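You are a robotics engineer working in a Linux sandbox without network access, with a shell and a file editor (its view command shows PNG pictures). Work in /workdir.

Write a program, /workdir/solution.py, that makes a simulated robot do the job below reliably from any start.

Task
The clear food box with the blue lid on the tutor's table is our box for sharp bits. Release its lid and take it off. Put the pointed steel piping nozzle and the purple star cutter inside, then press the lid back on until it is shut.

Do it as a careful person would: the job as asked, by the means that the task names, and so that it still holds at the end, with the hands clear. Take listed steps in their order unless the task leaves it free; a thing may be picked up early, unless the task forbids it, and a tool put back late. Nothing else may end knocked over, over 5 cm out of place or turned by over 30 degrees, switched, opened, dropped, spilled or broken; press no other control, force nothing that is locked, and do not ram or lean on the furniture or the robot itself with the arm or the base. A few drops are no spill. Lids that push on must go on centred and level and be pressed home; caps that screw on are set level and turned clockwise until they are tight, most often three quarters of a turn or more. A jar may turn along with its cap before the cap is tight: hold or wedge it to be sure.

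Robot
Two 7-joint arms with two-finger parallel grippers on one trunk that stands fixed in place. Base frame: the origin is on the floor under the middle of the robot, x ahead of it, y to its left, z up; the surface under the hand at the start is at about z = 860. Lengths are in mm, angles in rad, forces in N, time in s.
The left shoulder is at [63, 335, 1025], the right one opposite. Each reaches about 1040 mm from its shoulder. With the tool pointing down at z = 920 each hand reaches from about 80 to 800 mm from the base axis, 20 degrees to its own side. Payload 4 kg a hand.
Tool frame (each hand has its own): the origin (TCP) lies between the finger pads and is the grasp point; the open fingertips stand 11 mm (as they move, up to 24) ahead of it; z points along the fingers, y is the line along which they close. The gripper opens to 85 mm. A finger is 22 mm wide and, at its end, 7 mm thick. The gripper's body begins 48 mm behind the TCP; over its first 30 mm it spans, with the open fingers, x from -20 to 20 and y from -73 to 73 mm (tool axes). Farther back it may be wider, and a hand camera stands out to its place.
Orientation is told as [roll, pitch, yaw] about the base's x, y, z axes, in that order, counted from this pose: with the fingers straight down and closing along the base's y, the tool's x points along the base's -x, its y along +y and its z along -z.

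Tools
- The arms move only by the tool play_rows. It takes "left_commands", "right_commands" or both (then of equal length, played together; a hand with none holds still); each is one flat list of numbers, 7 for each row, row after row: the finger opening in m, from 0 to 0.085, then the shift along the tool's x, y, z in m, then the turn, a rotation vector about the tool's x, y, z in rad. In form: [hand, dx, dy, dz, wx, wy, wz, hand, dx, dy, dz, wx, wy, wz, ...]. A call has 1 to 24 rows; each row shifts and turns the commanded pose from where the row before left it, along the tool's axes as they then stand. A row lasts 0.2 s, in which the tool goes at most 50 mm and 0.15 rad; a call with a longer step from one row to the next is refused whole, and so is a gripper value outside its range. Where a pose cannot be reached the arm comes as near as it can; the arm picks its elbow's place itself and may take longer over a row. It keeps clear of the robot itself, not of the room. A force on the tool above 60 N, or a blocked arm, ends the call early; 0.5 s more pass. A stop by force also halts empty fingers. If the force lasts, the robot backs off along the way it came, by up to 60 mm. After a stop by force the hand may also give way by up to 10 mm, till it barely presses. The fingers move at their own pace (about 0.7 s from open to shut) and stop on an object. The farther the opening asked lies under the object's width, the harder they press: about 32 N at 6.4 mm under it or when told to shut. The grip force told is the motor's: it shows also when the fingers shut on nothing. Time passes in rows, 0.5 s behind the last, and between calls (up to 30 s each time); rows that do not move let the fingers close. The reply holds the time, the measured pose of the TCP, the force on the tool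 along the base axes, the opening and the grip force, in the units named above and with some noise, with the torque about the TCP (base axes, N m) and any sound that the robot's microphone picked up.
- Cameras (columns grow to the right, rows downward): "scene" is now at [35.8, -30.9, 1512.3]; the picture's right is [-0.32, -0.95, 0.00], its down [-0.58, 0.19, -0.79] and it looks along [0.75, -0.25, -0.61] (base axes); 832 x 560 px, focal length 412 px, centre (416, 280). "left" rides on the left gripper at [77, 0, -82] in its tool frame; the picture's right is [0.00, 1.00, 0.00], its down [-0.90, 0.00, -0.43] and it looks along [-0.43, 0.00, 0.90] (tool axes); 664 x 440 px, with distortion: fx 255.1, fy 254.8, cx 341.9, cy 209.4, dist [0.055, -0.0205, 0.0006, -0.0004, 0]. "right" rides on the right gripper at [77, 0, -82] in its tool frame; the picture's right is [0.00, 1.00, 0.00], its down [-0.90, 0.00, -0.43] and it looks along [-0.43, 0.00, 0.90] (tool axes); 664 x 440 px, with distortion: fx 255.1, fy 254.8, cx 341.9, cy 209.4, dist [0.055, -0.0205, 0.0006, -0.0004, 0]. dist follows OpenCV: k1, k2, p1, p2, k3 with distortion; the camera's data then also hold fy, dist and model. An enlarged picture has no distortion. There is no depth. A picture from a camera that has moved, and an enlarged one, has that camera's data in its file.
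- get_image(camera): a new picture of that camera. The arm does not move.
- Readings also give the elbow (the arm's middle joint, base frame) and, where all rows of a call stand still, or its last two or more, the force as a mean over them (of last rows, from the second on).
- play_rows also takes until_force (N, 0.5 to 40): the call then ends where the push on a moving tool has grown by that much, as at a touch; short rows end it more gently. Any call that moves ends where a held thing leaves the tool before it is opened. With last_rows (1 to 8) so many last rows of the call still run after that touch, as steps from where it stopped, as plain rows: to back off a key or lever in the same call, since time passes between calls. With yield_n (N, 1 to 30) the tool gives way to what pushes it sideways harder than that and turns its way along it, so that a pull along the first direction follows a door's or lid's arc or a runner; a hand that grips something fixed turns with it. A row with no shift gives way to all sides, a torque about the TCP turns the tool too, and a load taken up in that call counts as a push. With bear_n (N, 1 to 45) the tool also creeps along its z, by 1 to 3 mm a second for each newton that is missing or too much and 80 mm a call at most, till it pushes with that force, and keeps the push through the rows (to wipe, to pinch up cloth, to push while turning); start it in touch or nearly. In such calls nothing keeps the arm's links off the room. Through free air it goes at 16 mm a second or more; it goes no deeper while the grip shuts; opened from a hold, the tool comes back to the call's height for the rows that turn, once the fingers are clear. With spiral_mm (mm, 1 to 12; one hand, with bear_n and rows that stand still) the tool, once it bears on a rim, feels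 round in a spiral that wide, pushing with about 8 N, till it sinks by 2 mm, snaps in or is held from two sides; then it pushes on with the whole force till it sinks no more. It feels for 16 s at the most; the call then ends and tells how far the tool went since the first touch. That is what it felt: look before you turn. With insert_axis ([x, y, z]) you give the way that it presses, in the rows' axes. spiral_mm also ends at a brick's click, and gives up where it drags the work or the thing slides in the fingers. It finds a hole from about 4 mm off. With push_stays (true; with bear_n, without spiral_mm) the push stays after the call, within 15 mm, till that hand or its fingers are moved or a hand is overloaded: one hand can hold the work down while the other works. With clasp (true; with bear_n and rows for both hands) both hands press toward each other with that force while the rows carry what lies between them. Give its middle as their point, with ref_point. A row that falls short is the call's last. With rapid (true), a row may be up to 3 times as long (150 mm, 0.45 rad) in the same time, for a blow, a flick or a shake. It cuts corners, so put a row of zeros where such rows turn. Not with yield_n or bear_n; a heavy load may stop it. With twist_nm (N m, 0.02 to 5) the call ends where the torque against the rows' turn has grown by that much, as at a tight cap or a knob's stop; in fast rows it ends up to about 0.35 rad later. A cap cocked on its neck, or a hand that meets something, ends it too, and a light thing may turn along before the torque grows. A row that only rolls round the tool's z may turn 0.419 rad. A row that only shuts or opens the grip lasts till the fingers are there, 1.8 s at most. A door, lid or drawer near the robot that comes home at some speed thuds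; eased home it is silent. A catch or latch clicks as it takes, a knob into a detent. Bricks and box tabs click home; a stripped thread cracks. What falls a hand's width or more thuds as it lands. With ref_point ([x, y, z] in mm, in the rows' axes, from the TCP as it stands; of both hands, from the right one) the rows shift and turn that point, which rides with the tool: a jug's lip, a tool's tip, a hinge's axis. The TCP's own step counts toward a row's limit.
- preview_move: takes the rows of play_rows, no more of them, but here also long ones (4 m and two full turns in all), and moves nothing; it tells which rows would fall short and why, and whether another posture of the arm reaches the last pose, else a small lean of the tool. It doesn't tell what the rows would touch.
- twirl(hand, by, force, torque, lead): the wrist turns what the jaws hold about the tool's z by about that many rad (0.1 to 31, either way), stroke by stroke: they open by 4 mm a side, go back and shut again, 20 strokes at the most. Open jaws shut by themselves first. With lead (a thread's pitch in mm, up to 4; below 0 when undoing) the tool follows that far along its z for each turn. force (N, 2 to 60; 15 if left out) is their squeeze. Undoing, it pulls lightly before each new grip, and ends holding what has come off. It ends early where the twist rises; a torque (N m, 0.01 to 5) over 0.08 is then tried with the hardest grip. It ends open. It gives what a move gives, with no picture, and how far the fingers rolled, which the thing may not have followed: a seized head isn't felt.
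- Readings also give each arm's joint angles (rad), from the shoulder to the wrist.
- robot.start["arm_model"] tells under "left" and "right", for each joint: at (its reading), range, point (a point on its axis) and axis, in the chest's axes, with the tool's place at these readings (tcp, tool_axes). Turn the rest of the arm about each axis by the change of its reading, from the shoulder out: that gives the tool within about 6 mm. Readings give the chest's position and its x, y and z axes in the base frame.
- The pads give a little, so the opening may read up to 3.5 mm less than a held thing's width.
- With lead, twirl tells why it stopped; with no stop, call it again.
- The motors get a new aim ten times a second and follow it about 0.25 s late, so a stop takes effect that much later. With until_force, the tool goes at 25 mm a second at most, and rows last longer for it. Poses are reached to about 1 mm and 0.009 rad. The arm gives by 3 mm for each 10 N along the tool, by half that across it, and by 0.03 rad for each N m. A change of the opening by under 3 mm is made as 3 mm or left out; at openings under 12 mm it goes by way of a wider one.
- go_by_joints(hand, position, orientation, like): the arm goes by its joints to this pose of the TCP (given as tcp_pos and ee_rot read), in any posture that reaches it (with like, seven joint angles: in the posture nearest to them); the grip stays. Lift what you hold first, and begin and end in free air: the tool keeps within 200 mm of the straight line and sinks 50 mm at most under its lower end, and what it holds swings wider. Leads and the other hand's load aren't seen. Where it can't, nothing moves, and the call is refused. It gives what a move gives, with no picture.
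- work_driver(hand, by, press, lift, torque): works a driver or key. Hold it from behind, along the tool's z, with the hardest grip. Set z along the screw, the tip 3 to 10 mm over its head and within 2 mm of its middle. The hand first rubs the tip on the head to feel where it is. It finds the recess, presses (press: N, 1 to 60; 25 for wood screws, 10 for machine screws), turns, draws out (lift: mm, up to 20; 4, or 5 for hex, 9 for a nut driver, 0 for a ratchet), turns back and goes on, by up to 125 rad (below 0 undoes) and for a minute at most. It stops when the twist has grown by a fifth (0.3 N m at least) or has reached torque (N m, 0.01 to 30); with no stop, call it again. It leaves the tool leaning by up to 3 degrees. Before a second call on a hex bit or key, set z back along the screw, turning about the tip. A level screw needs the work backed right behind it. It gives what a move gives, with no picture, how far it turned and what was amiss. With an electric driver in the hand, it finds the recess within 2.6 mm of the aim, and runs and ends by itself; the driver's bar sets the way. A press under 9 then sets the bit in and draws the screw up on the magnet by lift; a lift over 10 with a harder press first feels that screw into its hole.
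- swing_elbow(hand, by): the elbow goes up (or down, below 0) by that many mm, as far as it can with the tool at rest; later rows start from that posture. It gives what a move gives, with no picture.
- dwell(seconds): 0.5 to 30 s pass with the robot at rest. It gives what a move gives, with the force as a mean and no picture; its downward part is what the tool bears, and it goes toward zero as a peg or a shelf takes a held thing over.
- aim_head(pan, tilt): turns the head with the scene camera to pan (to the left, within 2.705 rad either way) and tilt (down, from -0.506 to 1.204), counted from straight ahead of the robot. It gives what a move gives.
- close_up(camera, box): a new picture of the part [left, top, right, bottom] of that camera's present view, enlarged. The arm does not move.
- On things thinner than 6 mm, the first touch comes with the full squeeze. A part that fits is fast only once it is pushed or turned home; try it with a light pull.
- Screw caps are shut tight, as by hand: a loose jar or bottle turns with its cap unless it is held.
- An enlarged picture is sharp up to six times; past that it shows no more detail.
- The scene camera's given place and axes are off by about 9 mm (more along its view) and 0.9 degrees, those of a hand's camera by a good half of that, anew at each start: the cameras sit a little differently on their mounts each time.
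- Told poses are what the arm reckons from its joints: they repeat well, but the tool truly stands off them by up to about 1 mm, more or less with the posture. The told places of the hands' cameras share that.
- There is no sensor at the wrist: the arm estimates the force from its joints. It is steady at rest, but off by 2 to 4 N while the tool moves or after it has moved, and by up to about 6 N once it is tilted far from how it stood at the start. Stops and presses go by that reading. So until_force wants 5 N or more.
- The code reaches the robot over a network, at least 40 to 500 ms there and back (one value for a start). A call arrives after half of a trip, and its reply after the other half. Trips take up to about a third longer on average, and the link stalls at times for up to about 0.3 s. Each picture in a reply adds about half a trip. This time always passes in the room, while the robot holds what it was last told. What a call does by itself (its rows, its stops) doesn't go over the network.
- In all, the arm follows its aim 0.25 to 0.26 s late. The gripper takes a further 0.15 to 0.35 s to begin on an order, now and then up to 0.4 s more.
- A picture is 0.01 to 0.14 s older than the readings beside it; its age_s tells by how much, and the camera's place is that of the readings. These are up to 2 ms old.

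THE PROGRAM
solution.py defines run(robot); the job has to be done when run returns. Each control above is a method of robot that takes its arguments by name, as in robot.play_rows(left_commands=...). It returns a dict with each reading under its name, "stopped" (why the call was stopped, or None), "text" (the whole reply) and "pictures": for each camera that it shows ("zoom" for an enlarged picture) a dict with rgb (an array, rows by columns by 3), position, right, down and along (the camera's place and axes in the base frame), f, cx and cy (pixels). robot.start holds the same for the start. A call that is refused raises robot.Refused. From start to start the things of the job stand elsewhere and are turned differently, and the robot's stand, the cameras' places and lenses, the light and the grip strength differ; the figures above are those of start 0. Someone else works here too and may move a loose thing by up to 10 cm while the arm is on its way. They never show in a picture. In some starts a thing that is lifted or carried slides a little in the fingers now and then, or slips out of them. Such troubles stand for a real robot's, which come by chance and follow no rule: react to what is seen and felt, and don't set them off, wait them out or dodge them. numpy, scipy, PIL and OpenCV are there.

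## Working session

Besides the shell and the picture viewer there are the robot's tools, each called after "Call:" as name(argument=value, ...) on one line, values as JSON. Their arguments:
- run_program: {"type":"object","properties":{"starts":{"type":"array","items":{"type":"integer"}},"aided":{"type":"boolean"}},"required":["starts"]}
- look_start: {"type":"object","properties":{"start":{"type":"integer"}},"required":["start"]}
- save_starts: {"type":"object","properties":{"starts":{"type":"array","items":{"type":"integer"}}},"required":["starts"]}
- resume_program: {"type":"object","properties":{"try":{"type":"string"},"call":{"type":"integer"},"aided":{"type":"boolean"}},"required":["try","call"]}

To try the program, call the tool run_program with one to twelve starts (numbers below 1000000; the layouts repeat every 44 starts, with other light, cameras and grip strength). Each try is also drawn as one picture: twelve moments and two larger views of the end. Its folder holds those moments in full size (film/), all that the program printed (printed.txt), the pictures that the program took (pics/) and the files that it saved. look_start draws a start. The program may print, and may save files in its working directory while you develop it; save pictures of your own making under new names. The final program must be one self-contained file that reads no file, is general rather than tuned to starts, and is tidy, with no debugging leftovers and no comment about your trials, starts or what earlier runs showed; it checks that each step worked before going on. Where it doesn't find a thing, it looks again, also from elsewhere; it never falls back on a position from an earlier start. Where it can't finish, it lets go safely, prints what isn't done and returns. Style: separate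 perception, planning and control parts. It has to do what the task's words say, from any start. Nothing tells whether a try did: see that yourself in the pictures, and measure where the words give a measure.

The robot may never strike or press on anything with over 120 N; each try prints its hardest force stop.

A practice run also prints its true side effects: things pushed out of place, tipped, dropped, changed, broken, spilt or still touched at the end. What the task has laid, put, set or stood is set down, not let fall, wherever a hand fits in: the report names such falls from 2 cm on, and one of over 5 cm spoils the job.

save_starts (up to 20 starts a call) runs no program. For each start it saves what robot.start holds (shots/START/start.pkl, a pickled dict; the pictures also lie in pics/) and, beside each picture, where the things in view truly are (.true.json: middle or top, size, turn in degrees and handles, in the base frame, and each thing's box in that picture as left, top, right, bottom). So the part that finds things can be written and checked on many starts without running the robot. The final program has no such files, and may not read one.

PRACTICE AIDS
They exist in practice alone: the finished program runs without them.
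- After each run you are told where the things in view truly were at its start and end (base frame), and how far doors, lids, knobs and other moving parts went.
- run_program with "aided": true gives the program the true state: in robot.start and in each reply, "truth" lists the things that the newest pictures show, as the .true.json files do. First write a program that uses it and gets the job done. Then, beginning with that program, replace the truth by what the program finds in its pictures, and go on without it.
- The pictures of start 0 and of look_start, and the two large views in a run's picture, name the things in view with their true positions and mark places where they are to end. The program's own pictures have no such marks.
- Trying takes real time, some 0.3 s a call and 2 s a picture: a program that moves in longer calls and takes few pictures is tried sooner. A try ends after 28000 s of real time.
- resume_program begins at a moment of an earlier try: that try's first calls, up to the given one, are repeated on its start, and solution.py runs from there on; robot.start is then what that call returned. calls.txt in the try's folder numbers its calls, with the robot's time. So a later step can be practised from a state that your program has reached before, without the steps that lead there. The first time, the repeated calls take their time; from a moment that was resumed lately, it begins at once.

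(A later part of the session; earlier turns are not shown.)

Call:
run_program(starts=[456789,31022,88888,110], aided=true)

```text
start 456789: the program ran to its end; ended at 557 s after 283 calls; force stops 0; side effects: food box was pushed out of place; picture: runs/060_start456789/film.png
truly, at the start (base frame, mm): food box middle [630.0, -128.0, 890.0], turned 90.0 degrees; used piping nozzle middle [575.0, 98.0, 881.0], turned -176.0 degrees; star cookie cutter middle [519.0, -232.0, 870.0], turned -38.0 degrees; right tutor socket switch middle [272.0, 77.0, 931.0], turned to -7.0 degrees (shut -7.0, open 7.0); left tutor socket switch middle [272.0, 33.0, 931.0], turned to -7.0 degrees (shut -7.0, open 7.0); lid middle [630.0, -128.0, 919.0], turned 90.0 degrees; two-tier marbled cake middle [525.0, 435.0, 991.0], turned 90.0 degrees; plain cookie middle [410.0, -278.0, 864.0], turned 90.0 degrees
truly, at the end (base frame, mm): food box middle [666.0, -76.0, 890.0], turned 92.0 degrees; used piping nozzle middle [665.0, -18.0, 885.0], turned -161.0 degrees; star cookie cutter middle [673.0, -93.0, 874.0], turned -33.0 degrees; lid middle [616.0, 63.0, 909.0], turned 36.0 degrees; right tutor socket switch middle [272.0, 77.0, 931.0], turned to -7.0 degrees (shut -7.0, open 7.0); left tutor socket switch middle [272.0, 33.0, 931.0], turned to -7.0 degrees (shut -7.0, open 7.0); two-tier marbled cake middle [525.0, 435.0, 991.0], turned 90.0 degrees; plain cookie middle [410.0, -278.0, 864.0], turned 90.0 degrees
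truly, parts that move: right tutor socket switch turns from -7 (shut) to 7 (open) degrees: -7 at the start, -7 to -7 on the way, -7 at the end; left tutor socket switch turns from -7 (shut) to 7 (open) degrees: -7 at the start, -7 to -7 on the way, -7 at the end
Trouble: the left hand lost what it held.
['the lid is not shut']

start 31022: the program ran to its end; ended at 1650 s after 774 calls; force stops 0; side effects: food box was pushed out of place; picture: runs/060_start31022/film.png
truly, at the start (base frame, mm): food box middle [680.0, 108.0, 890.0], turned 90.0 degrees; used piping nozzle middle [580.0, 285.0, 881.0], turned 30.0 degrees; star cookie cutter middle [633.0, -286.0, 870.0], turned -44.0 degrees; plain cookie middle [460.0, -42.0, 864.0], turned 90.0 degrees; right tutor socket switch middle [322.0, 127.0, 931.0], turned to -7.0 degrees (shut -7.0, open 7.0); left tutor socket switch middle [322.0, 83.0, 931.0], turned to -7.0 degrees (shut -7.0, open 7.0); lid middle [680.0, 108.0, 919.0], turned 90.0 degrees; two-tier marbled cake middle [575.0, 485.0, 991.0], turned 90.0 degrees
truly, at the end (base frame, mm): food box middle [765.0, 107.0, 890.0], turned 83.0 degrees; used piping nozzle middle [768.0, 156.0, 885.0], turned 17.0 degrees; star cookie cutter middle [762.0, 97.0, 874.0], turned -72.0 degrees; two-tier marbled cake middle [575.0, 485.0, 991.0], turned 90.0 degrees
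truly, parts that move: right tutor socket switch turns from -7 (shut) to 7 (open) degrees: -7 at the start, -7 to -7 on the way, -7 at the end; left tutor socket switch turns from -7 (shut) to 7 (open) degrees: -7 at the start, -7 to -7 on the way, -7 at the end
Trouble: no hand has a free route.
Trouble: no hand has a free route.
Trouble: no hand has a free route.
Trouble: no hand has a free route.
Trouble: no hand has a free route.
Trouble: no hand has a free route.
Trouble: no hand has a free route.
Trouble: no hand has a free route.
['the lid is not shut']

start 88888: the program ran to its end; ended at 1454 s after 644 calls; force stops 0; side effects: food box was pushed out of place; picture: runs/060_start88888/film.png
truly, at the start (base frame, mm): food box middle [680.0, 126.0, 890.0], turned 90.0 degrees; used piping nozzle middle [549.0, 104.0, 881.0], turned 86.0 degrees; star cookie cutter middle [606.0, -107.0, 870.0], turned 13.0 degrees; right tutor socket switch middle [322.0, 127.0, 931.0], turned to -7.0 degrees (shut -7.0, open 7.0); left tutor socket switch middle [322.0, 83.0, 931.0], turned to -7.0 degrees (shut -7.0, open 7.0); plain cookie middle [460.0, -24.0, 864.0], turned 90.0 degrees; lid middle [680.0, 126.0, 919.0], turned 90.0 degrees
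truly, at the end (base frame, mm): food box middle [753.0, 127.0, 890.0], turned 85.0 degrees; used piping nozzle middle [757.0, 179.0, 885.0], turned 91.0 degrees; star cookie cutter middle [753.0, 121.0, 874.0], turned 68.0 degrees; two-tier marbled cake middle [575.0, 485.0, 991.0], turned 90.0 degrees
truly, parts that move: right tutor socket switch turns from -7 (shut) to 7 (open) degrees: -7 at the start, -7 to -7 on the way, -7 at the end; left tutor socket switch turns from -7 (shut) to 7 (open) degrees: -7 at the start, -7 to -7 on the way, -7 at the end
Trouble: no hand has a free route.
Trouble: no hand has a free route.
Trouble: no hand has a free route.
Trouble: no hand has a free route.
Trouble: no hand has a free route.
Trouble: no hand has a free route.
Trouble: no hand has a free route.
Trouble: no hand has a free route.
['the lid is not shut']

start 110: the program ran to its end; ended at 1622 s after 685 calls; force stops 0; side effects: food box was pushed out of place; picture: runs/060_start110/film.png
truly, at the start (base frame, mm): food box middle [578.0, 30.0, 890.0], turned 90.0 degrees; used piping nozzle middle [670.0, 297.0, 881.0], turned -29.0 degrees; star cookie cutter middle [355.0, -286.0, 870.0], turned 18.0 degrees; right tutor socket switch middle [272.0, 127.0, 931.0], turned to -7.0 degrees (shut -7.0, open 7.0); left tutor socket switch middle [272.0, 83.0, 931.0], turned to -7.0 degrees (shut -7.0, open 7.0); plain cookie middle [358.0, -120.0, 864.0], turned 90.0 degrees; lid middle [578.0, 30.0, 919.0], turned 90.0 degrees; two-tier marbled cake middle [525.0, 485.0, 991.0], turned 90.0 degrees
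truly, at the end (base frame, mm): food box middle [645.0, 41.0, 890.0], turned 86.0 degrees; used piping nozzle middle [638.0, -12.0, 885.0], turned -9.0 degrees; star cookie cutter middle [647.0, 59.0, 874.0], turned 52.0 degrees; two-tier marbled cake middle [525.0, 485.0, 991.0], turned 90.0 degrees
truly, parts that move: right tutor socket switch turns from -7 (shut) to 7 (open) degrees: -7 at the start, -7 to -7 on the way, -7 at the end; left tutor socket switch turns from -7 (shut) to 7 (open) degrees: -7 at the start, -7 to -7 on the way, -7 at the end
Trouble: no hand has a free route.
Trouble: no hand has a free route.
Trouble: no hand has a free route.
Trouble: no hand has a free route.
['the lid is not shut']
```

```bash
cd /workdir; for s in 456789 31022 88888 110; do echo == $s; sed -n '/## spoil/,$p' runs/060_start$s/log.txt | grep -E "##|>> (press_lid|park_lid|open_box|slide|prepare)|=  lid scene.* 9[0-9][0-9]\.|Trouble|misfit" | cut -c1-150 | uniq | head -60; done; grep -h misfit runs/060_*/log.txt | cut -c1-140
```

```text
== 456789
 315.4    ## spoil [2.2, -2.1, -0.13, -0.04]
 357.7  =  lid scene (640.4 -129.0 919.6 y-92.0 t9.5)  truth ([637.0, -128.0, 928.0], 88.0, 9, 351)
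 357.7 >> press_lid #188
 364.2 >> park_lid #192
 408.0 PRINT Trouble: the left hand lost what it held.
 423.1  =  lid scene (677.0 72.6 898.0 y-83.0 t19.1)  truth ([673.0, 76.0, 906.0], 98.0, 19, 415)
 423.1 >> park_lid #223
 481.3  =  lid scene (678.0 70.4 895.0 y-142.0 t33.1)  truth ([674.0, 75.0, 900.0], 39.0, 33, 475)
 481.3 >> park_lid #255
 481.3 >> slide #255
 520.3 >> park_lid #271
 520.3 >> slide #271
== 31022
 321.8    ## spoil [2.52, -4.4, -0.19, 0.03]
 356.0  =  lid scene (692.3 107.4 915.5 y-89.1 t12.4)  truth ([687.0, 107.0, 925.0], 90.0, 12, 349)
 356.0 >> press_lid #192
 363.7 >> park_lid #197
 477.8  =  lid scene (719.2 107.3 910.1 y-89.8 t0.4)  truth ([714.0, 106.0, 921.0], 90.0, 0, 472)
 477.8 >> press_lid #260
 499.9    ## press ['snap']
 507.6  =  lid scene (716.4 106.9 911.0 y-89.8 t0.0)  truth ([714.0, 106.0, 919.0], 90.0, 0, 503)
 507.6    ## round 0 ([714.0, 106.0, 890.0], 90.0, 0, 508)
 507.6 >> open_box #275
 626.3    ## spoil [-1.02, -0.73, 1.25, 0.05]
 650.8  =  lid scene (729.7 109.1 915.6 y-87.0 t9.0)  truth ([724.0, 108.0, 926.0], 92.0, 9, 644)
 650.8 >> press_lid #350
 659.7 >> park_lid #355
 782.1  =  lid scene (744.6 109.1 910.2 y-87.9 t0.3)  truth ([740.0, 108.0, 921.0], 92.0, 0, 776)
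 782.1 >> press_lid #419
 803.3    ## press ['snap']
 812.0  =  lid scene (742.4 108.5 911.0 y-87.8 t0.0)  truth ([740.0, 108.0, 919.0], 92.0, 0, 808)
 812.0    ## round 1 ([740.0, 108.0, 890.0], 92.0, 0, 812)
 812.0 >> open_box #434
 937.0    ## spoil [2.49, -5.57, 0.92, -0.03]
 963.2  =  lid scene (746.0 109.1 918.7 y-85.9 t10.9)  truth ([741.0, 108.0, 928.0], 93.0, 11, 956)
 963.2 >> press_lid #512
 970.7 >> park_lid #517
1091.8  =  lid scene (764.0 110.0 910.4 y-89.5 t0.4)  truth ([759.0, 109.0, 921.0], 90.0, 0, 1085)
1091.8 >> press_lid #580
1114.9    ## press ['snap']
1123.4  =  lid scene (761.6 109.6 911.0 y-89.6 t0.0)  truth ([759.0, 109.0, 919.0], 90.0, 0, 1118)
1123.4    ## round 2 ([759.0, 109.0, 890.0], 90.0, 0, 1123)
1123.4 >> open_box #596
1251.1    ## spoil [-0.38, -0.78, 1.07, -0.06]
1276.2  =  lid scene (758.3 107.6 914.6 y-96.9 t4.0)  truth ([754.0, 107.0, 924.0], 83.0, 4, 1269)
1276.2 >> press_lid #673
1299.7    ## rub_home ['snap']
1308.4  =  lid scene (766.1 104.6 911.0 y-96.4 t0.0)  truth ([762.0, 104.0, 921.0], 83.0, 0, 1303)
1308.4    ## round 3 ([762.0, 104.0, 890.0], 83.0, 0, 1308)
1308.4 >> open_box #689
1319.2    ## trouble the right hand does not see the lid
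1331.2  =  lid scene (766.1 104.6 911.0 y-96.4 t0.0)  truth ([762.0, 104.0, 921.0], 83.0, 0, 1325)
1331.2    ## round 4 ([762.0, 104.0, 890.0], 83.0, 0, 1331)
1331.2 >> open_box #700
1420.1 >> prepare_route lid #746
1420.1 >> slide #746
1420.1 PRINT Trouble: no hand has a free route.
1420.1 >> prepare_route lid #750
1420.1 >> slide #750
1420.1 PRINT Trouble: no hand has a free route.
1420.1 >> prepare_route lid #754
1420.1 >> slide #754
1420.1 PRINT Trouble: no hand has a free route.
1420.1 >> prepare_route lid #758
1420.1 >> slide #758
1420.1 PRINT Trouble: no hand has a free route.
1420.1 >> prepare_route lid #762
1420.1 >> slide #762
1420.1 PRINT Trouble: no hand has a free route.
1420.1 >> prepare_route lid #766
1420.1 >> slide #766
1420.1 PRINT Trouble: no hand has a free route.
1420.1 >> prepare_route lid #770
== 88888
 424.3    ## spoil [3.29, -2.93, 2.17, -0.0]
 453.6  =  lid scene (691.1 127.7 918.7 y-89.4 t9.5)  truth ([690.0, 124.0, 929.0], 89.0, 7, 446)
 453.6 >> press_lid #234
 462.5 >> park_lid #239
 594.0  =  lid scene (710.0 130.7 910.7 y-90.6 t2.6)  truth ([708.0, 128.0, 921.0], 88.0, 0, 587)
 594.0 >> press_lid #304
 617.0    ## press ['snap']
 620.6    ## round 0 ([712.0, 127.0, 890.0], 88.0, 0, 621)
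 620.6 >> open_box #315
 755.7    ## spoil [-1.35, -4.26, -0.7, -0.05]
 782.3  =  lid scene (715.8 131.7 928.4 y-97.4 t9.6)  truth ([720.0, 133.0, 930.0], 83.0, 10, 776)
 782.3 >> press_lid #396
 791.4 >> park_lid #401
 911.9  =  lid scene (735.3 127.0 919.3 y-92.2 t0.3)  truth ([741.0, 127.0, 921.0], 88.0, 0, 906)
 911.9 >> press_lid #463
 940.0  =  lid scene (745.5 128.8 911.0 y-92.2 t0.0)  truth ([741.0, 127.0, 921.0], 88.0, 0, 935)
 940.0    ## round 1 ([741.0, 127.0, 890.0], 88.0, 0, 940)
 940.0 >> open_box #477
1067.7    ## spoil [1.04, -2.05, 0.37, -0.02]
1091.2  =  lid scene (743.4 126.4 919.2 y-93.5 t0.3)  truth ([749.0, 126.0, 921.0], 87.0, 0, 1085)
1091.2 >> press_lid #553
1116.0    ## press ['snap']
1125.0  =  lid scene (752.8 127.4 911.0 y-93.5 t0.0)  truth ([749.0, 126.0, 919.0], 87.0, 0, 1120)
1125.0    ## round 2 ([749.0, 126.0, 890.0], 87.0, 0, 1125)
1125.0 >> open_box #569
1220.3 >> prepare_route lid #616
1220.3 >> slide #616
1220.3 PRINT Trouble: no hand has a free route.
1220.3 >> prepare_route lid #620
1220.3 >> slide #620
1220.3 PRINT Trouble: no hand has a free route.
1220.3 >> prepare_route lid #624
1220.3 >> slide #624
1220.3 PRINT Trouble: no hand has a free route.
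1220.3 >> prepare_route lid #628
1220.3 >> slide #628
1220.3 PRINT Trouble: no hand has a free route.
1220.3 >> prepare_route lid #632
1220.3 >> slide #632
1220.3 PRINT Trouble: no hand has a free route.
1220.3 >> prepare_route lid #636
1220.3 >> slide #636
1220.3 PRINT Trouble: no hand has a free route.
1220.3 >> prepare_route lid #640
1220.3 >> slide #640
1220.3 PRINT Trouble: no hand has a free route.
1220.3 >> prepare_route lid #644
1220.3 >> slide #644
1220.3 PRINT Trouble: no hand has a free route.
== 110
 371.8    ## spoil [0.94, -2.62, 0.44, 0.03]
 398.2  =  lid scene (589.8 31.1 904.5 y-88.0 t3.0)  truth ([585.0, 32.0, 921.0], 91.0, 0, 391)
 398.2 >> press_lid #179
 426.1    ## press ['snap']
 435.5  =  lid scene (583.3 30.1 911.0 y-87.8 t0.0)  truth ([585.0, 32.0, 919.0], 91.0, 0, 430)
 435.5    ## round 0 ([585.0, 32.0, 890.0], 91.0, 0, 436)
 435.5 >> open_box #195
 583.5    ## spoil [0.04, -2.81, 1.26, 0.04]
 610.5  =  lid scene (598.1 32.6 904.7 y-86.6 t3.0)  truth ([593.0, 34.0, 921.0], 92.0, 0, 604)
 610.5 >> press_lid #273
 637.2    ## press ['snap']
 646.8  =  lid scene (591.3 30.2 911.0 y-86.3 t0.0)  truth ([594.0, 33.0, 919.0], 92.0, 0, 641)
 646.8    ## round 1 ([594.0, 33.0, 890.0], 92.0, 0, 647)
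 646.8 >> open_box #289
 792.7    ## spoil [-1.29, 0.03, 0.96, -0.04]
 820.7  =  lid scene (609.5 35.5 903.8 y-89.3 t3.0)  truth ([603.0, 37.0, 921.0], 89.0, 0, 814)
 820.7 >> press_lid #365
 852.4    ## press ['snap']
 862.2  =  lid scene (601.2 34.9 911.0 y-89.4 t0.0)  truth ([603.0, 37.0, 919.0], 89.0, 0, 856)
 862.2    ## round 2 ([603.0, 37.0, 890.0], 89.0, 0, 862)
 862.2 >> open_box #385
1023.3    ## spoil [-0.56, -0.63, 2.04, -0.02]
1049.9  =  lid scene (617.4 37.6 903.9 y-91.0 t3.0)  truth ([611.0, 39.0, 921.0], 88.0, 0, 1043)
1049.9 >> press_lid #466
1084.0    ## press ['snap']
1093.8  =  lid scene (609.6 36.7 911.0 y-90.9 t0.0)  truth ([612.0, 38.0, 919.0], 88.0, 0, 1088)
1093.8    ## round 3 ([612.0, 38.0, 890.0], 88.0, 0, 1094)
1093.8 >> open_box #486
1246.2    ## spoil [-0.52, -2.76, -0.45, -0.04]
1272.8  =  lid scene (617.5 39.2 916.7 y-93.4 t7.0)  truth ([617.0, 42.0, 925.0], 85.0, 10, 1266)
1272.8 >> press_lid #564
1283.3 >> park_lid #569
1439.4  =  lid scene (629.1 39.2 916.9 y-92.6 t7.5)  truth ([629.0, 43.0, 925.0], 86.0, 11, 1433)
1439.4 >> press_lid #639
1448.2 >> park_lid #643
1515.2 >> prepare_route lid #673
1515.2 >> slide #673
1515.2 PRINT Trouble: no hand has a free route.
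1515.2 >> prepare_route lid #677
1515.2 >> slide #677
1515.2 PRINT Trouble: no hand has a free route.
1515.2 >> prepare_route lid #681
1515.2 >> slide #681
1515.2 PRINT Trouble: no hand has a free route.
1515.2 >> prepare_route lid #685
1515.2 >> slide #685
1515.2 PRINT Trouble: no hand has a free route.
  48.3  =  mount [-0.6 -1.7  3.9 -4.7  2.4 10.4] (577.3 30.4 911.0 y89.9 t0.0) misfit 0.36 [1.0, 1.0, 1.0, 1.0] ([578.0, 30.0, 919.0], 90.0,
  78.8  =  mount [ -3.4   7.    1.4  10.4  14.7 -16.3] (577.3 28.4 911.0 y91.2 t0.0) misfit 1.73 [1.0, 1.0, 0.9, 1.0] ([578.0, 30.0, 919.0],
  78.8  =  mount [ -4.7   7.4   1.3  11.1  20.  -12.7] (577.5 28.5 911.0 y91.0 t0.0) misfit 1.72 [1.0, 1.0, 0.9] ([578.0, 30.0, 919.0], 90.0
  78.8  =  mount [ 1.2  4.2  2.1  0.4 -6.1  5.5] (578.4 27.9 911.0 y89.8 t0.0) misfit 0.32 [1.0, 1.0, 1.0] ([578.0, 30.0, 919.0], 90.0, 0, 7
  78.8  =  mount [ -4.3   8.4   1.2  17.1  17.8 -34.6] (576.8 28.8 911.0 y92.3 t0.0) misfit 1.70 [1.0, 0.9, 1.0] ([578.0, 30.0, 919.0], 90.0
  78.8  =  mount [ -4.2   7.6   1.1  11.7  20.  -10.6] (577.0 28.2 911.0 y90.9 t0.0) misfit 1.64 [1.0, 0.9, 1.0] ([578.0, 30.0, 919.0], 90.0
  84.5  =  mount [  0.7   0.6 -12.5   3.    1.5  -4. ] (578.4 27.9 911.0 y89.8 t0.0) misfit 0.85 [0.95] ([578.0, 30.0, 919.0], 90.0, 0, 79)
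  40.9  =  mount [ 0.5 -5.2  8.1 -4.1  5.8 -0.6] (680.2 107.5 911.0 y90.1 t0.0) misfit 0.29 [1.0, 1.0, 1.0, 1.0] ([680.0, 108.0, 919.0], 90.
  66.0  =  mount [-4.4 -3.9  8.6 -1.7 -3.9  4.5] (682.2 108.2 911.0 y89.8 t0.0) misfit 0.47 [1.0, 1.0, 1.0, 1.0] ([680.0, 108.0, 919.0], 90.
  72.5  =  mount [-1.9  0.1 -4.8  1.  -4.2  1.1] (682.2 108.2 911.0 y89.8 t0.0) misfit 0.50 [1.0] ([680.0, 108.0, 919.0], 90.0, 0, 66)
  45.0  =  mount [ 2.3  0.6 -5.5  0.9  7.5  0.6] (629.3 -129.2 911.0 y89.8 t0.0) misfit 0.27 [1.0, 0.97, 0.98, 1.0] ([630.0, -128.0, 919.0],
  71.9  =  mount [ 4.4  6.3 -2.   1.1 -2.8 -3.7] (631.6 -128.1 911.0 y90.0 t0.0) misfit 0.25 [1.0, 1.0, 1.0, 1.0] ([630.0, -128.0, 919.0], 9
  75.7  =  mount [-3.6 -4.1  4.5  4.4 -5.6 -6.9] (631.6 -128.1 911.0 y90.0 t0.0) misfit 0.94 [1.0] ([630.0, -128.0, 919.0], 90.0, 0, 72)
  44.3  =  mount [-3.7  0.8 -2.6 -5.7 -2.   5.9] (680.8 124.7 911.0 y89.8 t0.0) misfit 0.34 [1.0, 1.0, 0.97, 0.89] ([680.0, 126.0, 919.0], 9
  70.8  =  mount [-2.5 -1.6 13.6 -2.  -3.8 11.6] (679.9 128.9 911.0 y89.5 t0.0) misfit 0.56 [0.97, 0.98, 1.0, 0.81] ([680.0, 126.0, 919.0], 
  77.0  =  mount [ -0.6   4.4 -17.9   5.5  -1.7  -3.7] (679.9 128.9 911.0 y89.5 t0.0) misfit 2.43 [0.89] ([680.0, 126.0, 919.0], 90.0, 0, 71
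```

```bash
cd /workdir; awk '$1>=1276 && $1<=1320' runs/060_start31022/log.txt | cut -c1-330; echo; awk '$1>=905 && $1<=1010' runs/060_start88888/log.txt | cut -c1-330; grep -h "heard" runs/060_start88888/log.txt | sed -E 's/^ *([0-9.]+).*(\[.heard.*)/\1 \2/'
```

```text
1276.2    #671 go_b l 0  [358.2, 579.4, 1221.1] [-0.002, 0.145, -2.445] F [-0.7, -0.3, 0.8] M [-0.09, 0.13, 0.13] gap 28.8  
1276.2 >> survey #671
1276.2       fit lid [1.0, 1.0, 1.0]
1276.2  =  lid scene (758.3 107.6 914.6 y-96.9 t4.0)  truth ([754.0, 107.0, 924.0], 83.0, 4, 1269)
1276.2 >> press_lid #673
1279.5    #674 play l 1  [358.1, 579.2, 1221.2] [-0.002, 0.145, -2.445] F [-0.7, -0.4, 0.8] M [-0.09, 0.15, 0.13] gap 85.1  
1281.8    #675 go_b l 0  [587.7, 431.8, 1243.4] [-0.011, 0.368, -2.976] F [-1.1, -1.9, 0.6] M [0.25, -0.12, 0.29] gap 85.1  
1284.8    #676 go_b l 0  [739.6, 115.8, 1052.3] [0.0, 0.306, 2.796] F [-0.9, -1.7, 0.5] M [0.21, -0.01, 0.42] gap 85.1  
1284.8  -  plan left cost 0.6 None [0.3, 0.83, -0.0, 0.62, -0.02, 1.39, 0.05] [0.29, 0.82, -0.02, 0.64, 0.0, 1.38, 0.04]
1284.8       fit lid [1.0, 1.0, 1.0]
1284.8  =  lid left (754.5 106.7 914.9 y-97.0 t3.5)  truth ([754.0, 107.0, 924.0], 83.0, 4, 1285)
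1288.8    #679 play l 1  [739.7, 114.6, 1051.0] [0.002, 0.298, 2.796] F [0.1, -0.9, -0.5] M [-0.1, -0.03, 0.2] gap 0.0  
1290.9    #680 play l 6  [747.9, 110.3, 971.5] [0.007, 0.281, 2.791] F [-0.2, -0.8, 2.0] M [-0.02, 0.08, 0.31] gap 0.0  
1294.9    #681 play l 24 {'until_force': 5.0} [748.8, 110.0, 953.6] [0.007, 0.284, 2.791] F [-0.5, -1.2, 2.8] M [0.18, 0.01, 0.2] gap 0.0 STOP stopped in row 16 (left hand): the force on the tool changed by as much as was asked; the  
1296.6    #682 play l 12 {'until_force': 5.0} [748.5, 110.1, 953.6] [0.007, 0.292, 2.791] F [-0.2, -1.2, 2.8] M [0.15, 0.03, 0.1] gap 0.0 STOP stopped in row 5 (left hand): the force on the tool changed by as much as was asked; the c 
1299.7    #683 play l 4 {'bear_n': 34.0} [757.5, 106.9, 950.9] [0.005, 0.272, 2.791] F [0.1, -0.7, 1.8] M [-0.1, 0.19, 0.12] gap 0.0 STOP stopped in row 4 (left hand): it sank and bears again, or is held from two sides; the comm ['the left tool went since the first touch: [8.0, -3.1, -0.3]', 'heard: snap']
1299.7    ## rub_home ['snap']
1301.4    #684 play l 5  [747.6, 110.0, 969.1] [0.01, 0.284, 2.795] F [1.4, -0.5, -0.6] M [0.08, 0.12, 0.18] gap 0.0  
1303.3    #685 play l 6  [738.5, 114.0, 1052.6] [0.01, 0.284, 2.793] F [-0.5, -1.4, -0.2] M [0.07, -0.24, 0.15] gap 0.0  
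1306.2    #686 go_b l 0  [588.2, 431.7, 1244.2] [-0.004, 0.363, -2.972] F [-0.1, -2.3, 0.8] M [-0.08, 0.09, 0.32] gap 0.0  
1308.4    #687 go_b l 0  [357.8, 579.3, 1221.3] [0.003, 0.144, -2.442] F [0.5, -0.5, 0.0] M [0.02, 0.14, 0.17] gap 0.0  
1308.4 >> survey #687
1308.4       fit lid [1.0, 1.0, 1.0]
1308.4  =  lid scene (766.1 104.6 911.0 y-96.4 t0.0)  truth ([762.0, 104.0, 921.0], 83.0, 0, 1303)
1308.4    ## round 3 ([762.0, 104.0, 890.0], 83.0, 0, 1308)
1308.4 >> open_box #689
1316.4    #690 go_b r 0  [750.3, -31.9, 954.0] [-0.01, 1.122, -1.695] F [-1.4, 2.5, 0.9] M [-0.03, 0.05, -0.28] gap 85.1  
1316.4  -  plan right cost 0.5 None [0.03, 1.09, -0.0, 0.91, -1.2, 1.27, 1.91] [0.01, 1.09, -0.06, 0.91, -1.16, 1.24, 1.9]
1316.4       fit lid [0.85, 0.85, 0.85]
1316.4  =  lid right (764.3 105.2 911.0 y-96.9 t0.0)  truth ([762.0, 104.0, 921.0], 83.0, 0, 1316)
1319.2    #693 play r 4  [750.4, -13.3, 910.3] [0.005, 1.124, -1.679] F [-1.8, 2.2, -0.2] M [0.13, -0.14, -0.21] gap 85.1  
1319.2       fit lid [0.49, 0.49, 0.49]
1319.2  =  lid right False  truth ([762.0, 104.0, 921.0], 83.0, 0, 1319)
1319.2    ## trouble the right hand does not see the lid
1319.2 >> let_go #695

 905.7    #459 play r 6  [601.3, 136.0, 976.9] [0.95, -0.012, -1.606] F [-1.8, 0.5, -1.6] M [-0.18, -0.16, -0.08] gap 28.9  
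 908.9    #460 go_b r 0  [613.3, -410.0, 1105.5] [0.593, 0.139, -2.925] F [0.1, 1.9, -0.3] M [-0.17, 0.01, -0.03] gap 28.9  
 911.9    #461 go_b r 0  [357.9, -579.1, 1221.7] [-0.002, 0.145, 2.44] F [0.4, 1.4, -0.6] M [-0.24, 0.14, -0.05] gap 28.9  
 911.9 >> survey #461
 911.9       fit lid [0.97, 0.9, 0.97]
 911.9  =  lid scene (735.3 127.0 919.3 y-92.2 t0.3)  truth ([741.0, 127.0, 921.0], 88.0, 0, 906)
 911.9 >> press_lid #463
 916.5    #464 go_b l 0  [571.1, 433.2, 1237.3] [-0.014, 0.372, -2.972] F [0.0, -3.1, -0.1] M [0.4, 0.04, 0.09] gap 85.3  
 918.8    #465 go_b l 0  [717.3, 133.7, 1056.0] [0.003, 0.3, 2.794] F [0.4, -3.6, 0.3] M [0.44, 0.03, 0.14] gap 85.3  
 918.8  -  plan left cost 0.4 None [0.28, 0.73, 0.0, 0.8, -0.02, 1.32, 0.07] [0.27, 0.73, -0.01, 0.8, -0.02, 1.31, 0.07]
 918.8       fit lid [1.0, 1.0, 1.0]
 918.8  =  lid left (741.4 125.4 911.9 y-92.1 t1.0)  truth ([741.0, 127.0, 921.0], 88.0, 0, 919)
 922.3    #468 play l 1  [717.1, 134.5, 1056.5] [0.003, 0.3, 2.796] F [-0.1, -3.8, -0.3] M [0.44, -0.13, 0.17] gap 0.0  
 925.3    #469 play l 7  [736.1, 126.8, 968.2] [0.0, 0.281, 2.794] F [-0.7, -1.5, 0.5] M [0.14, -0.1, 0.08] gap 0.0  
 929.1    #470 play l 24 {'until_force': 5.0} [736.2, 127.0, 951.2] [0.004, 0.272, 2.796] F [0.1, -1.8, 3.3] M [0.28, 0.0, 0.12] gap 0.0 STOP stopped in row 15 (left hand): the force on the tool changed by as much as was asked; the  ['heard: snap']
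 930.9    #471 play l 13 {'until_force': 5.0} [736.1, 127.0, 951.2] [0.004, 0.272, 2.796] F [-0.4, -1.5, 2.6] M [0.24, -0.07, 0.1] gap 0.0 STOP stopped in row 5 (left hand): the force on the tool changed by as much as was asked; the c 
 932.6    #472 play l 4  [735.6, 127.4, 967.8] [0.009, 0.283, 2.798] F [-0.5, -1.0, -1.1] M [0.04, -0.22, 0.0] gap 0.0  
 934.7    #473 play l 6  [726.5, 131.6, 1048.7] [0.0, 0.281, 2.785] F [-0.7, -0.1, -0.1] M [-0.07, -0.23, 0.01] gap 0.0  
 937.8    #474 go_b l 0  [578.4, 436.0, 1236.9] [-0.01, 0.363, -2.981] F [-1.8, -2.3, 2.4] M [0.35, -0.26, 0.2] gap 0.0  
 940.0    #475 go_b l 0  [358.0, 579.0, 1220.5] [0.001, 0.145, -2.442] F [0.3, -3.8, 1.5] M [0.58, 0.0, 0.02] gap 0.0  
 940.0 >> survey #475
 940.0       fit lid [0.96, 0.9, 0.96]
 940.0  =  lid scene (745.5 128.8 911.0 y-92.2 t0.0)  truth ([741.0, 127.0, 921.0], 88.0, 0, 935)
 940.0    ## round 1 ([741.0, 127.0, 890.0], 88.0, 0, 940)
 940.0 >> open_box #477
 943.6    #478 play r 1  [358.2, -579.2, 1221.5] [0.0, 0.143, 2.44] F [-0.6, 1.1, 0.0] M [-0.3, 0.0, 0.14] gap 85.3  
 949.9    #479 go_b r 0  [739.9, -7.6, 953.6] [0.002, 1.119, -1.605] F [-2.2, 1.4, -0.2] M [-0.18, 0.01, -0.18] gap 85.3  
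 949.9  -  plan right cost 0.4 None [0.06, 1.12, -0.0, 0.83, -1.18, 1.32, 1.88] [0.04, 1.13, -0.07, 0.83, -1.12, 1.29, 1.87]
 949.9       fit lid [0.99, 1.0, 1.0]
 949.9  =  lid right (741.3 131.5 911.0 y-92.3 t0.0)  truth ([741.0, 127.0, 921.0], 88.0, 0, 950)
 952.8    #482 play r 4  [736.8, 12.1, 910.3] [-0.002, 1.127, -1.616] F [-1.2, -0.1, -0.6] M [0.01, 0.03, -0.07] gap 85.3  
 952.8       fit lid [0.94, 0.94, 0.94]
 952.8  =  lid right (741.0 131.9 911.0 y-92.1 t0.0)  truth ([741.0, 127.0, 921.0], 88.0, 0, 953)
 955.2    #485 play r 1  [736.9, 12.9, 910.4] [0.0, 1.117, -1.606] F [-1.1, -0.4, -1.0] M [0.01, 0.01, 0.01] gap 85.3  
 956.2    #486 play r 1  [736.9, 12.7, 910.5] [0.0, 1.117, -1.606] F [-1.0, -0.2, -0.9] M [-0.01, 0.04, 0.02] gap 85.3  
 959.8    #487 play r 14  [738.6, 70.7, 882.9] [-0.002, 1.125, -1.606] F [-2.4, 0.9, -1.7] M [0.0, -0.05, -0.17] gap 85.3  
 961.9    #488 play r 1  [738.7, 70.3, 883.2] [0.0, 1.125, -1.604] F [-2.6, 0.7, -1.4] M [-0.01, -0.01, -0.18] gap 77.5  
 964.3    #489 play l 1  [357.9, 579.6, 1221.5] [0.0, 0.145, -2.444] F [0.0, -1.7, -0.5] M [0.26, -0.1, 0.02] gap 40.1  
 968.4    #490 go_b l 0  [409.3, 603.7, 1371.9] [-1.035, 0.784, 3.042] F [1.9, -2.9, 0.2] M [-0.13, 0.02, 0.42] gap 40.1  
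 972.7    #491 go_b l 0  [616.6, 136.3, 974.4] [-0.974, -0.002, 1.54] F [0.1, -2.1, -0.4] M [0.17, -0.09, 0.49] gap 40.1  
 972.7  -  plan left cost 1.0 None [0.55, 0.43, -0.0, 2.11, 2.16, 0.51, -0.96] [0.51, 0.43, -0.05, 2.11, 2.14, 0.53, -0.93]
 972.7       fit lid [0.71, 0.71, 0.71]
 972.7  =  lid left (743.8 127.7 911.0 y-91.7 t0.0)  truth ([741.0, 128.0, 921.0], 88.0, 0, 973)
 975.5    #494 play l 3  [649.8, 130.6, 955.9] [-0.965, -0.002, 1.532] F [-1.5, -2.7, 1.7] M [0.12, -0.04, 0.53] gap 40.1  
 976.4    #495 play l 1  [649.1, 130.3, 954.8] [-0.974, -0.002, 1.541] F [0.5, -2.3, 1.8] M [0.1, 0.19, 0.5] gap 40.1  
 979.2    #496 play l 10  [686.6, 129.2, 929.7] [-0.974, 0.007, 1.541] F [-1.5, -3.0, 1.0] M [0.03, 0.0, 0.48] gap 40.1  
 980.8    #497 play l 1  [686.6, 128.9, 929.6] [-0.979, 0.005, 1.541] F [-1.4, -2.8, 1.0] M [0.12, -0.15, 0.45] gap 20.4  
 982.0    #498 play l 2  [686.5, 129.1, 930.5] [-0.976, 0.004, 1.541] F [-0.9, -3.0, -2.1] M [0.22, -0.18, 0.53] gap 20.4  
 983.2    #499 play l 2  [686.8, 128.9, 934.1] [-0.973, 0.007, 1.541] F [-0.9, -2.4, -3.6] M [0.07, -0.19, 0.34] gap 20.4  ['heard: pop']
 984.6    #500 play r 1  [738.8, 70.1, 883.1] [-0.007, 1.126, -1.611] F [-2.6, 1.2, -1.6] M [0.12, -0.06, -0.31] gap 85.3  
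 986.6    #501 play l 6  [683.3, 129.3, 930.2] [-1.239, 0.0, 1.539] F [0.5, -1.6, -1.5] M [0.0, -0.26, 0.42] gap 20.4  
 987.8    #502 play l 2  [674.4, 129.2, 930.9] [-1.239, 0.0, 1.539] F [0.2, -2.1, 1.3] M [0.22, 0.16, 0.34] gap 20.4  
 989.7    #503 play r 1  [738.9, 69.7, 883.3] [-0.007, 1.128, -1.611] F [-2.5, 1.1, -1.5] M [0.05, -0.07, -0.26] gap 77.2  
 991.6    #504 play l 6 {'until_force': 10.0} [674.3, 129.4, 959.6] [-1.239, 0.0, 1.539] F [-0.1, -3.1, -1.1] M [-0.04, -0.23, 0.45] gap 20.4  
 993.1    #505 play r 1  [738.9, 69.7, 883.3] [-0.007, 1.128, -1.613] F [-2.4, 1.2, -1.7] M [0.08, -0.06, -0.27] gap 85.3  
 996.5    #506 play r 13  [736.7, 13.1, 911.0] [-0.003, 1.119, -1.609] F [-1.1, 2.4, -0.8] M [-0.15, 0.24, 0.04] gap 85.3  
 998.1    #507 play r 4  [736.0, -5.3, 954.0] [0.018, 1.119, -1.594] F [-1.9, 1.1, -2.0] M [0.15, -0.06, -0.13] gap 85.3  
1004.6    #508 go_b r 0  [357.8, -579.7, 1221.6] [-0.006, 0.143, 2.442] F [-0.3, 1.7, -0.7] M [-0.36, 0.1, 0.18] gap 85.3  
1004.6 >> lay_lid_down left #508
1004.6  =  in hand [ 0.7 -1.5 -0.3 -1.4  0.1  0. ] (733.9 126.5 955.3 y-91.8 t14.0) ([730.0, 128.0, 963.0], 89.0, 13, 1005)
1006.4    #510 play l 1  [674.1, 129.4, 953.4] [-1.239, 0.0, 1.539] F [-0.9, -0.6, 1.2] M [-0.05, 0.2, 0.43] gap 20.4  
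1010.0    #511 play l 14  [663.5, -77.2, 961.0] [-0.995, 0.0, 1.574] F [-0.7, -1.7, 1.5] M [0.04, 0.07, 0.45] gap 20.4  
201.9 ['heard: pop']
617.0 ['heard: snap']
669.6 ['heard: pop']
929.1 ['heard: snap']
983.2 ['heard: pop']
1116.0 ['heard: snap']
1168.8 ['heard: pop']
```

```bash
cd /workdir; for f in runs/0[345]*/log.txt runs/060*/log.txt; do awk -v f=$(echo $f | cut -d/ -f2) '/heard: snap/ {match($0,/(until_force|bear_n).: [0-9.]+/); s=substr($0,RSTART,RLENGTH); want=1} want && /=  lid scene/ {match($0,/truth.*/); print f, s, substr($0,RSTART,40); want=0}' $f; done | awk '{print $2,$3,$7}' | sort | uniq -c; grep -h -B3 -A2 "heard: snap" runs/052_start13[1-4]/log.txt | cut -c1-150
```

```text
      1 bear_n': 34.0 921.0],
      1 truth ([639.0, 0,
      1 until_force': 34.0 878.0],
     96 until_force': 34.0 919.0],
      1 until_force': 5.0 919.0],
      2 until_force': 5.0 921.0],
 340.3    #201 play r 6  [771.8, -69.9, 967.4] [0.0, 0.447, -2.452] F [-1.6, 0.4, 0.0] M [-0.05, -0.16, -0.19] gap 0.0  
 343.9    #202 play r 24 {'until_force': 5.0} [772.5, -70.0, 951.6] [0.0, 0.447, -2.45] F [-1.9, 0.1, 2.9] M [-0.12, -0.1, -0.06] gap 0.0 STOP stopped
 345.5    #203 play r 13 {'until_force': 5.0} [772.1, -70.1, 951.6] [0.0, 0.447, -2.45] F [-1.2, -0.4, 3.1] M [-0.02, -0.05, -0.07] gap 0.0 STOP stopp
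 350.2    #204 play r 24 {'until_force': 34.0} [775.5, -68.6, 950.4] [0.01, 0.476, -2.449] F [-1.3, -0.4, 2.8] M [0.06, 0.08, 0.0] gap 0.0 STOP stoppe
 351.8    #205 play r 4  [771.4, -70.3, 966.0] [-0.003, 0.449, -2.454] F [-0.2, 0.3, -0.5] M [0.11, -0.08, -0.15] gap 0.0  
 354.4    #206 play r 6  [759.2, -80.6, 1047.2] [-0.003, 0.449, -2.454] F [-1.2, 0.5, 0.4] M [0.01, -0.19, -0.03] gap 0.0  
--
 356.1    #211 play r 6  [667.6, -21.0, 967.9] [-0.021, 0.289, -2.796] F [-0.7, 0.4, 1.4] M [-0.11, 0.16, -0.02] gap 0.0  
 359.9    #212 play r 24 {'until_force': 5.0} [667.9, -20.4, 951.1] [-0.021, 0.289, -2.796] F [0.3, 0.8, 2.0] M [-0.23, 0.22, -0.05] gap 0.0 STOP stop
 361.6    #213 play r 13 {'until_force': 5.0} [668.0, -20.3, 951.1] [-0.021, 0.289, -2.796] F [0.3, 0.8, 2.0] M [-0.19, 0.26, -0.08] gap 0.0 STOP stop
 365.7    #214 play r 24 {'until_force': 34.0} [670.1, -18.8, 949.8] [-0.024, 0.318, -2.798] F [-0.9, 0.2, 4.4] M [-0.15, 0.25, -0.11] gap 0.0 STOP st
 367.0    #215 play r 4  [667.9, -21.1, 965.8] [-0.017, 0.286, -2.794] F [0.3, 0.4, 0.7] M [-0.11, 0.24, -0.08] gap 0.0  
 368.8    #216 play r 6  [657.5, -26.8, 1050.0] [-0.026, 0.292, -2.798] F [-0.3, -0.3, 1.3] M [-0.12, 0.2, -0.2] gap 0.0  
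--
 314.2    #186 play l 6  [681.4, 44.4, 968.0] [0.009, 0.293, 2.796] F [-1.0, 1.6, -2.8] M [-0.15, -0.27, -0.36] gap 0.0  
 317.7    #187 play l 24 {'until_force': 5.0} [681.6, 43.3, 950.8] [0.014, 0.295, 2.791] F [-0.9, 0.2, 0.3] M [0.14, -0.23, -0.01] gap 0.0 STOP stoppe
 319.3    #188 play l 13 {'until_force': 5.0} [681.7, 43.3, 950.8] [0.014, 0.3, 2.791] F [-1.2, 0.4, 0.3] M [0.06, -0.32, -0.05] gap 0.0 STOP stopped 
 323.4    #189 play l 24 {'until_force': 34.0} [682.3, 42.6, 949.5] [0.014, 0.305, 2.79] F [-1.7, -0.1, 2.1] M [0.3, -0.11, 0.05] gap 0.0 STOP stopped
 324.9    #190 play l 4  [680.4, 45.1, 966.5] [0.012, 0.281, 2.791] F [-1.0, 0.5, -3.3] M [0.08, -0.21, -0.17] gap 0.0  
 326.6    #191 play l 6  [670.8, 48.1, 1049.1] [0.01, 0.29, 2.791] F [-1.4, 0.1, -2.9] M [-0.08, -0.26, 0.0] gap 0.0  
--
 314.0    #189 play l 6  [683.3, 113.6, 967.3] [0.005, 0.29, 2.8] F [-0.4, -2.1, 0.7] M [0.2, -0.15, 0.09] gap 0.0  
 317.2    #190 play l 23 {'until_force': 5.0} [683.7, 113.3, 951.6] [0.005, 0.29, 2.8] F [0.2, -2.4, 3.6] M [0.36, 0.08, 0.2] gap 0.0 STOP stopped in 
 318.9    #191 play l 13 {'until_force': 5.0} [683.3, 113.3, 951.6] [0.005, 0.293, 2.799] F [-0.8, -2.1, 4.0] M [0.31, 0.0, 0.18] gap 0.0 STOP stopped
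 322.8    #192 play l 24 {'until_force': 34.0} [684.8, 112.9, 950.6] [0.011, 0.305, 2.801] F [0.1, -1.5, 3.8] M [0.32, -0.06, 0.1] gap 0.0 STOP stoppe
 324.2    #193 play l 4  [682.2, 114.3, 966.6] [0.011, 0.277, 2.801] F [-0.4, -0.6, 1.2] M [0.04, -0.09, -0.04] gap 0.0  
 326.0    #194 play l 6  [672.9, 117.5, 1049.5] [0.002, 0.288, 2.799] F [-0.7, 0.2, 0.5] M [-0.24, 0.01, -0.05] gap 0.0  
```

```bash
cd /workdir; for f in runs/0[345]*/log.txt runs/060*/log.txt; do if grep -q "until_force': 5.0.*heard: snap" $f; then echo $f; grep -B1 -A9 "until_force': 5.0.*heard: snap" $f | cut -c1-170; fi; done
```

```text
runs/039_start95/log.txt
 355.0    #199 play l 6  [667.8, 36.4, 967.5] [0.016, 0.279, 2.452] F [0.8, 0.2, 2.1] M [0.05, 0.18, 0.04] gap 0.0  
 359.1    #200 play l 17 {'until_force': 5.0} [667.2, 36.4, 951.3] [0.014, 0.285, 2.451] F [0.4, 1.9, 1.0] M [-0.11, 0.16, -0.05] gap 0.0 STOP stopped in row 17 (left han
 360.8    #201 play l 6 {'until_force': 5.0} [666.9, 36.5, 951.3] [0.01, 0.285, 2.451] F [1.6, 1.6, 1.2] M [-0.11, 0.29, -0.07] gap 0.0 STOP stopped in row 5 (left hand):
 364.8    #202 play l 24 {'until_force': 34.0} [667.6, 36.4, 951.1] [0.004, 0.286, 2.448] F [1.9, 0.0, 3.9] M [0.19, 0.45, -0.07] gap 0.0 STOP stopped in row 16 (left han
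 366.3    #203 play l 4  [667.2, 36.9, 969.9] [0.009, 0.281, 2.449] F [2.7, 1.6, -0.6] M [-0.2, 0.3, -0.1] gap 0.0  
 368.2    #204 play l 6  [650.6, 52.8, 1050.4] [0.014, 0.276, 2.45] F [3.1, 1.0, -0.2] M [-0.15, 0.48, -0.16] gap 0.0  
 371.3    #205 go_b l 0  [561.1, 390.5, 1228.7] [-0.009, 0.356, 3.129] F [2.9, 0.7, -1.2] M [-0.11, 0.35, -0.01] gap 0.0  
 373.5    #206 go_b l 0  [358.0, 579.3, 1220.5] [0.002, 0.143, -2.442] F [2.1, -0.7, 1.9] M [0.18, 0.3, 0.11] gap 0.0  
 373.5 >> survey #206
 373.5       fit lid [0.94, 0.88, 0.94]
 373.5  =  lid scene (670.5 31.9 911.0 y-89.9 t0.0)  truth ([670.0, 31.0, 921.0], 90.0, 0, 368)
runs/051_start123/log.txt
 417.8    #226 play l 24 {'until_force': 5.0} [573.4, -186.0, 930.0] [-0.972, 0.002, 1.833] F [-0.8, -0.3, 4.6] M [0.0, 0.37, -0.19] gap 20.4 STOP stopped in row 6 (left 
 419.1    #227 play l 24 {'until_force': 5.0} [573.0, -185.7, 928.7] [-0.972, 0.0, 1.833] F [0.4, 0.1, 3.1] M [-0.04, 0.28, -0.05] gap 20.4 STOP stopped in row 3 (left ha
 420.4    #228 play l 1  [572.5, -185.9, 929.4] [-0.972, 0.0, 1.833] F [-0.4, 0.5, 2.7] M [-0.34, 0.34, -0.05] gap 29.2  
 424.0    #229 play l 14  [521.2, -199.8, 966.4] [-0.965, -0.002, 1.831] F [0.6, -0.2, 2.5] M [-0.09, 0.47, -0.17] gap 29.2  
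 425.3    #230 play l 3  [521.4, -199.7, 995.3] [-0.965, 0.0, 1.831] F [0.0, 0.6, 3.1] M [-0.29, 0.48, -0.25] gap 29.2  
 426.5    #231 play r 24 {'until_force': 5.0} [641.9, -233.4, 882.8] [0.01, 1.047, -1.361] F [0.2, -2.5, 0.6] M [-0.15, 0.1, 0.17] gap 77.2 STOP stopped in row 2 (right h
 427.7    #232 play r 24 {'until_force': 5.0} [641.9, -233.4, 882.8] [0.01, 1.047, -1.361] F [0.7, -2.2, 0.5] M [-0.16, 0.11, 0.26] gap 77.2 STOP stopped in row 2 (right 
 429.0    #233 play r 1  [641.9, -233.4, 882.8] [0.01, 1.047, -1.361] F [0.7, -2.3, -0.1] M [-0.2, 0.1, 0.24] gap 85.2  
 432.5    #234 play r 14  [653.0, -287.9, 915.2] [0.009, 1.047, -1.361] F [0.8, -0.9, -0.5] M [-0.12, 0.28, 0.08] gap 85.2  
 433.8    #235 play r 3  [652.8, -287.6, 944.7] [0.01, 1.047, -1.361] F [-1.0, -1.8, -1.8] M [0.02, 0.1, -0.16] gap 85.2  
 437.0    #236 go_b l 0  [554.5, 347.9, 1267.3] [-0.573, 0.326, 2.923] F [0.2, -0.1, 1.0] M [0.01, 0.13, -0.18] gap 29.2  
runs/060_start88888/log.txt
 925.3    #469 play l 7  [736.1, 126.8, 968.2] [0.0, 0.281, 2.794] F [-0.7, -1.5, 0.5] M [0.14, -0.1, 0.08] gap 0.0  
 929.1    #470 play l 24 {'until_force': 5.0} [736.2, 127.0, 951.2] [0.004, 0.272, 2.796] F [0.1, -1.8, 3.3] M [0.28, 0.0, 0.12] gap 0.0 STOP stopped in row 15 (left hand
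 930.9    #471 play l 13 {'until_force': 5.0} [736.1, 127.0, 951.2] [0.004, 0.272, 2.796] F [-0.4, -1.5, 2.6] M [0.24, -0.07, 0.1] gap 0.0 STOP stopped in row 5 (left han
 932.6    #472 play l 4  [735.6, 127.4, 967.8] [0.009, 0.283, 2.798] F [-0.5, -1.0, -1.1] M [0.04, -0.22, 0.0] gap 0.0  
 934.7    #473 play l 6  [726.5, 131.6, 1048.7] [0.0, 0.281, 2.785] F [-0.7, -0.1, -0.1] M [-0.07, -0.23, 0.01] gap 0.0  
 937.8    #474 go_b l 0  [578.4, 436.0, 1236.9] [-0.01, 0.363, -2.981] F [-1.8, -2.3, 2.4] M [0.35, -0.26, 0.2] gap 0.0  
 940.0    #475 go_b l 0  [358.0, 579.0, 1220.5] [0.001, 0.145, -2.442] F [0.3, -3.8, 1.5] M [0.58, 0.0, 0.02] gap 0.0  
 940.0 >> survey #475
 940.0       fit lid [0.96, 0.9, 0.96]
 940.0  =  lid scene (745.5 128.8 911.0 y-92.2 t0.0)  truth ([741.0, 127.0, 921.0], 88.0, 0, 935)
 940.0    ## round 1 ([741.0, 127.0, 890.0], 88.0, 0, 940)
```

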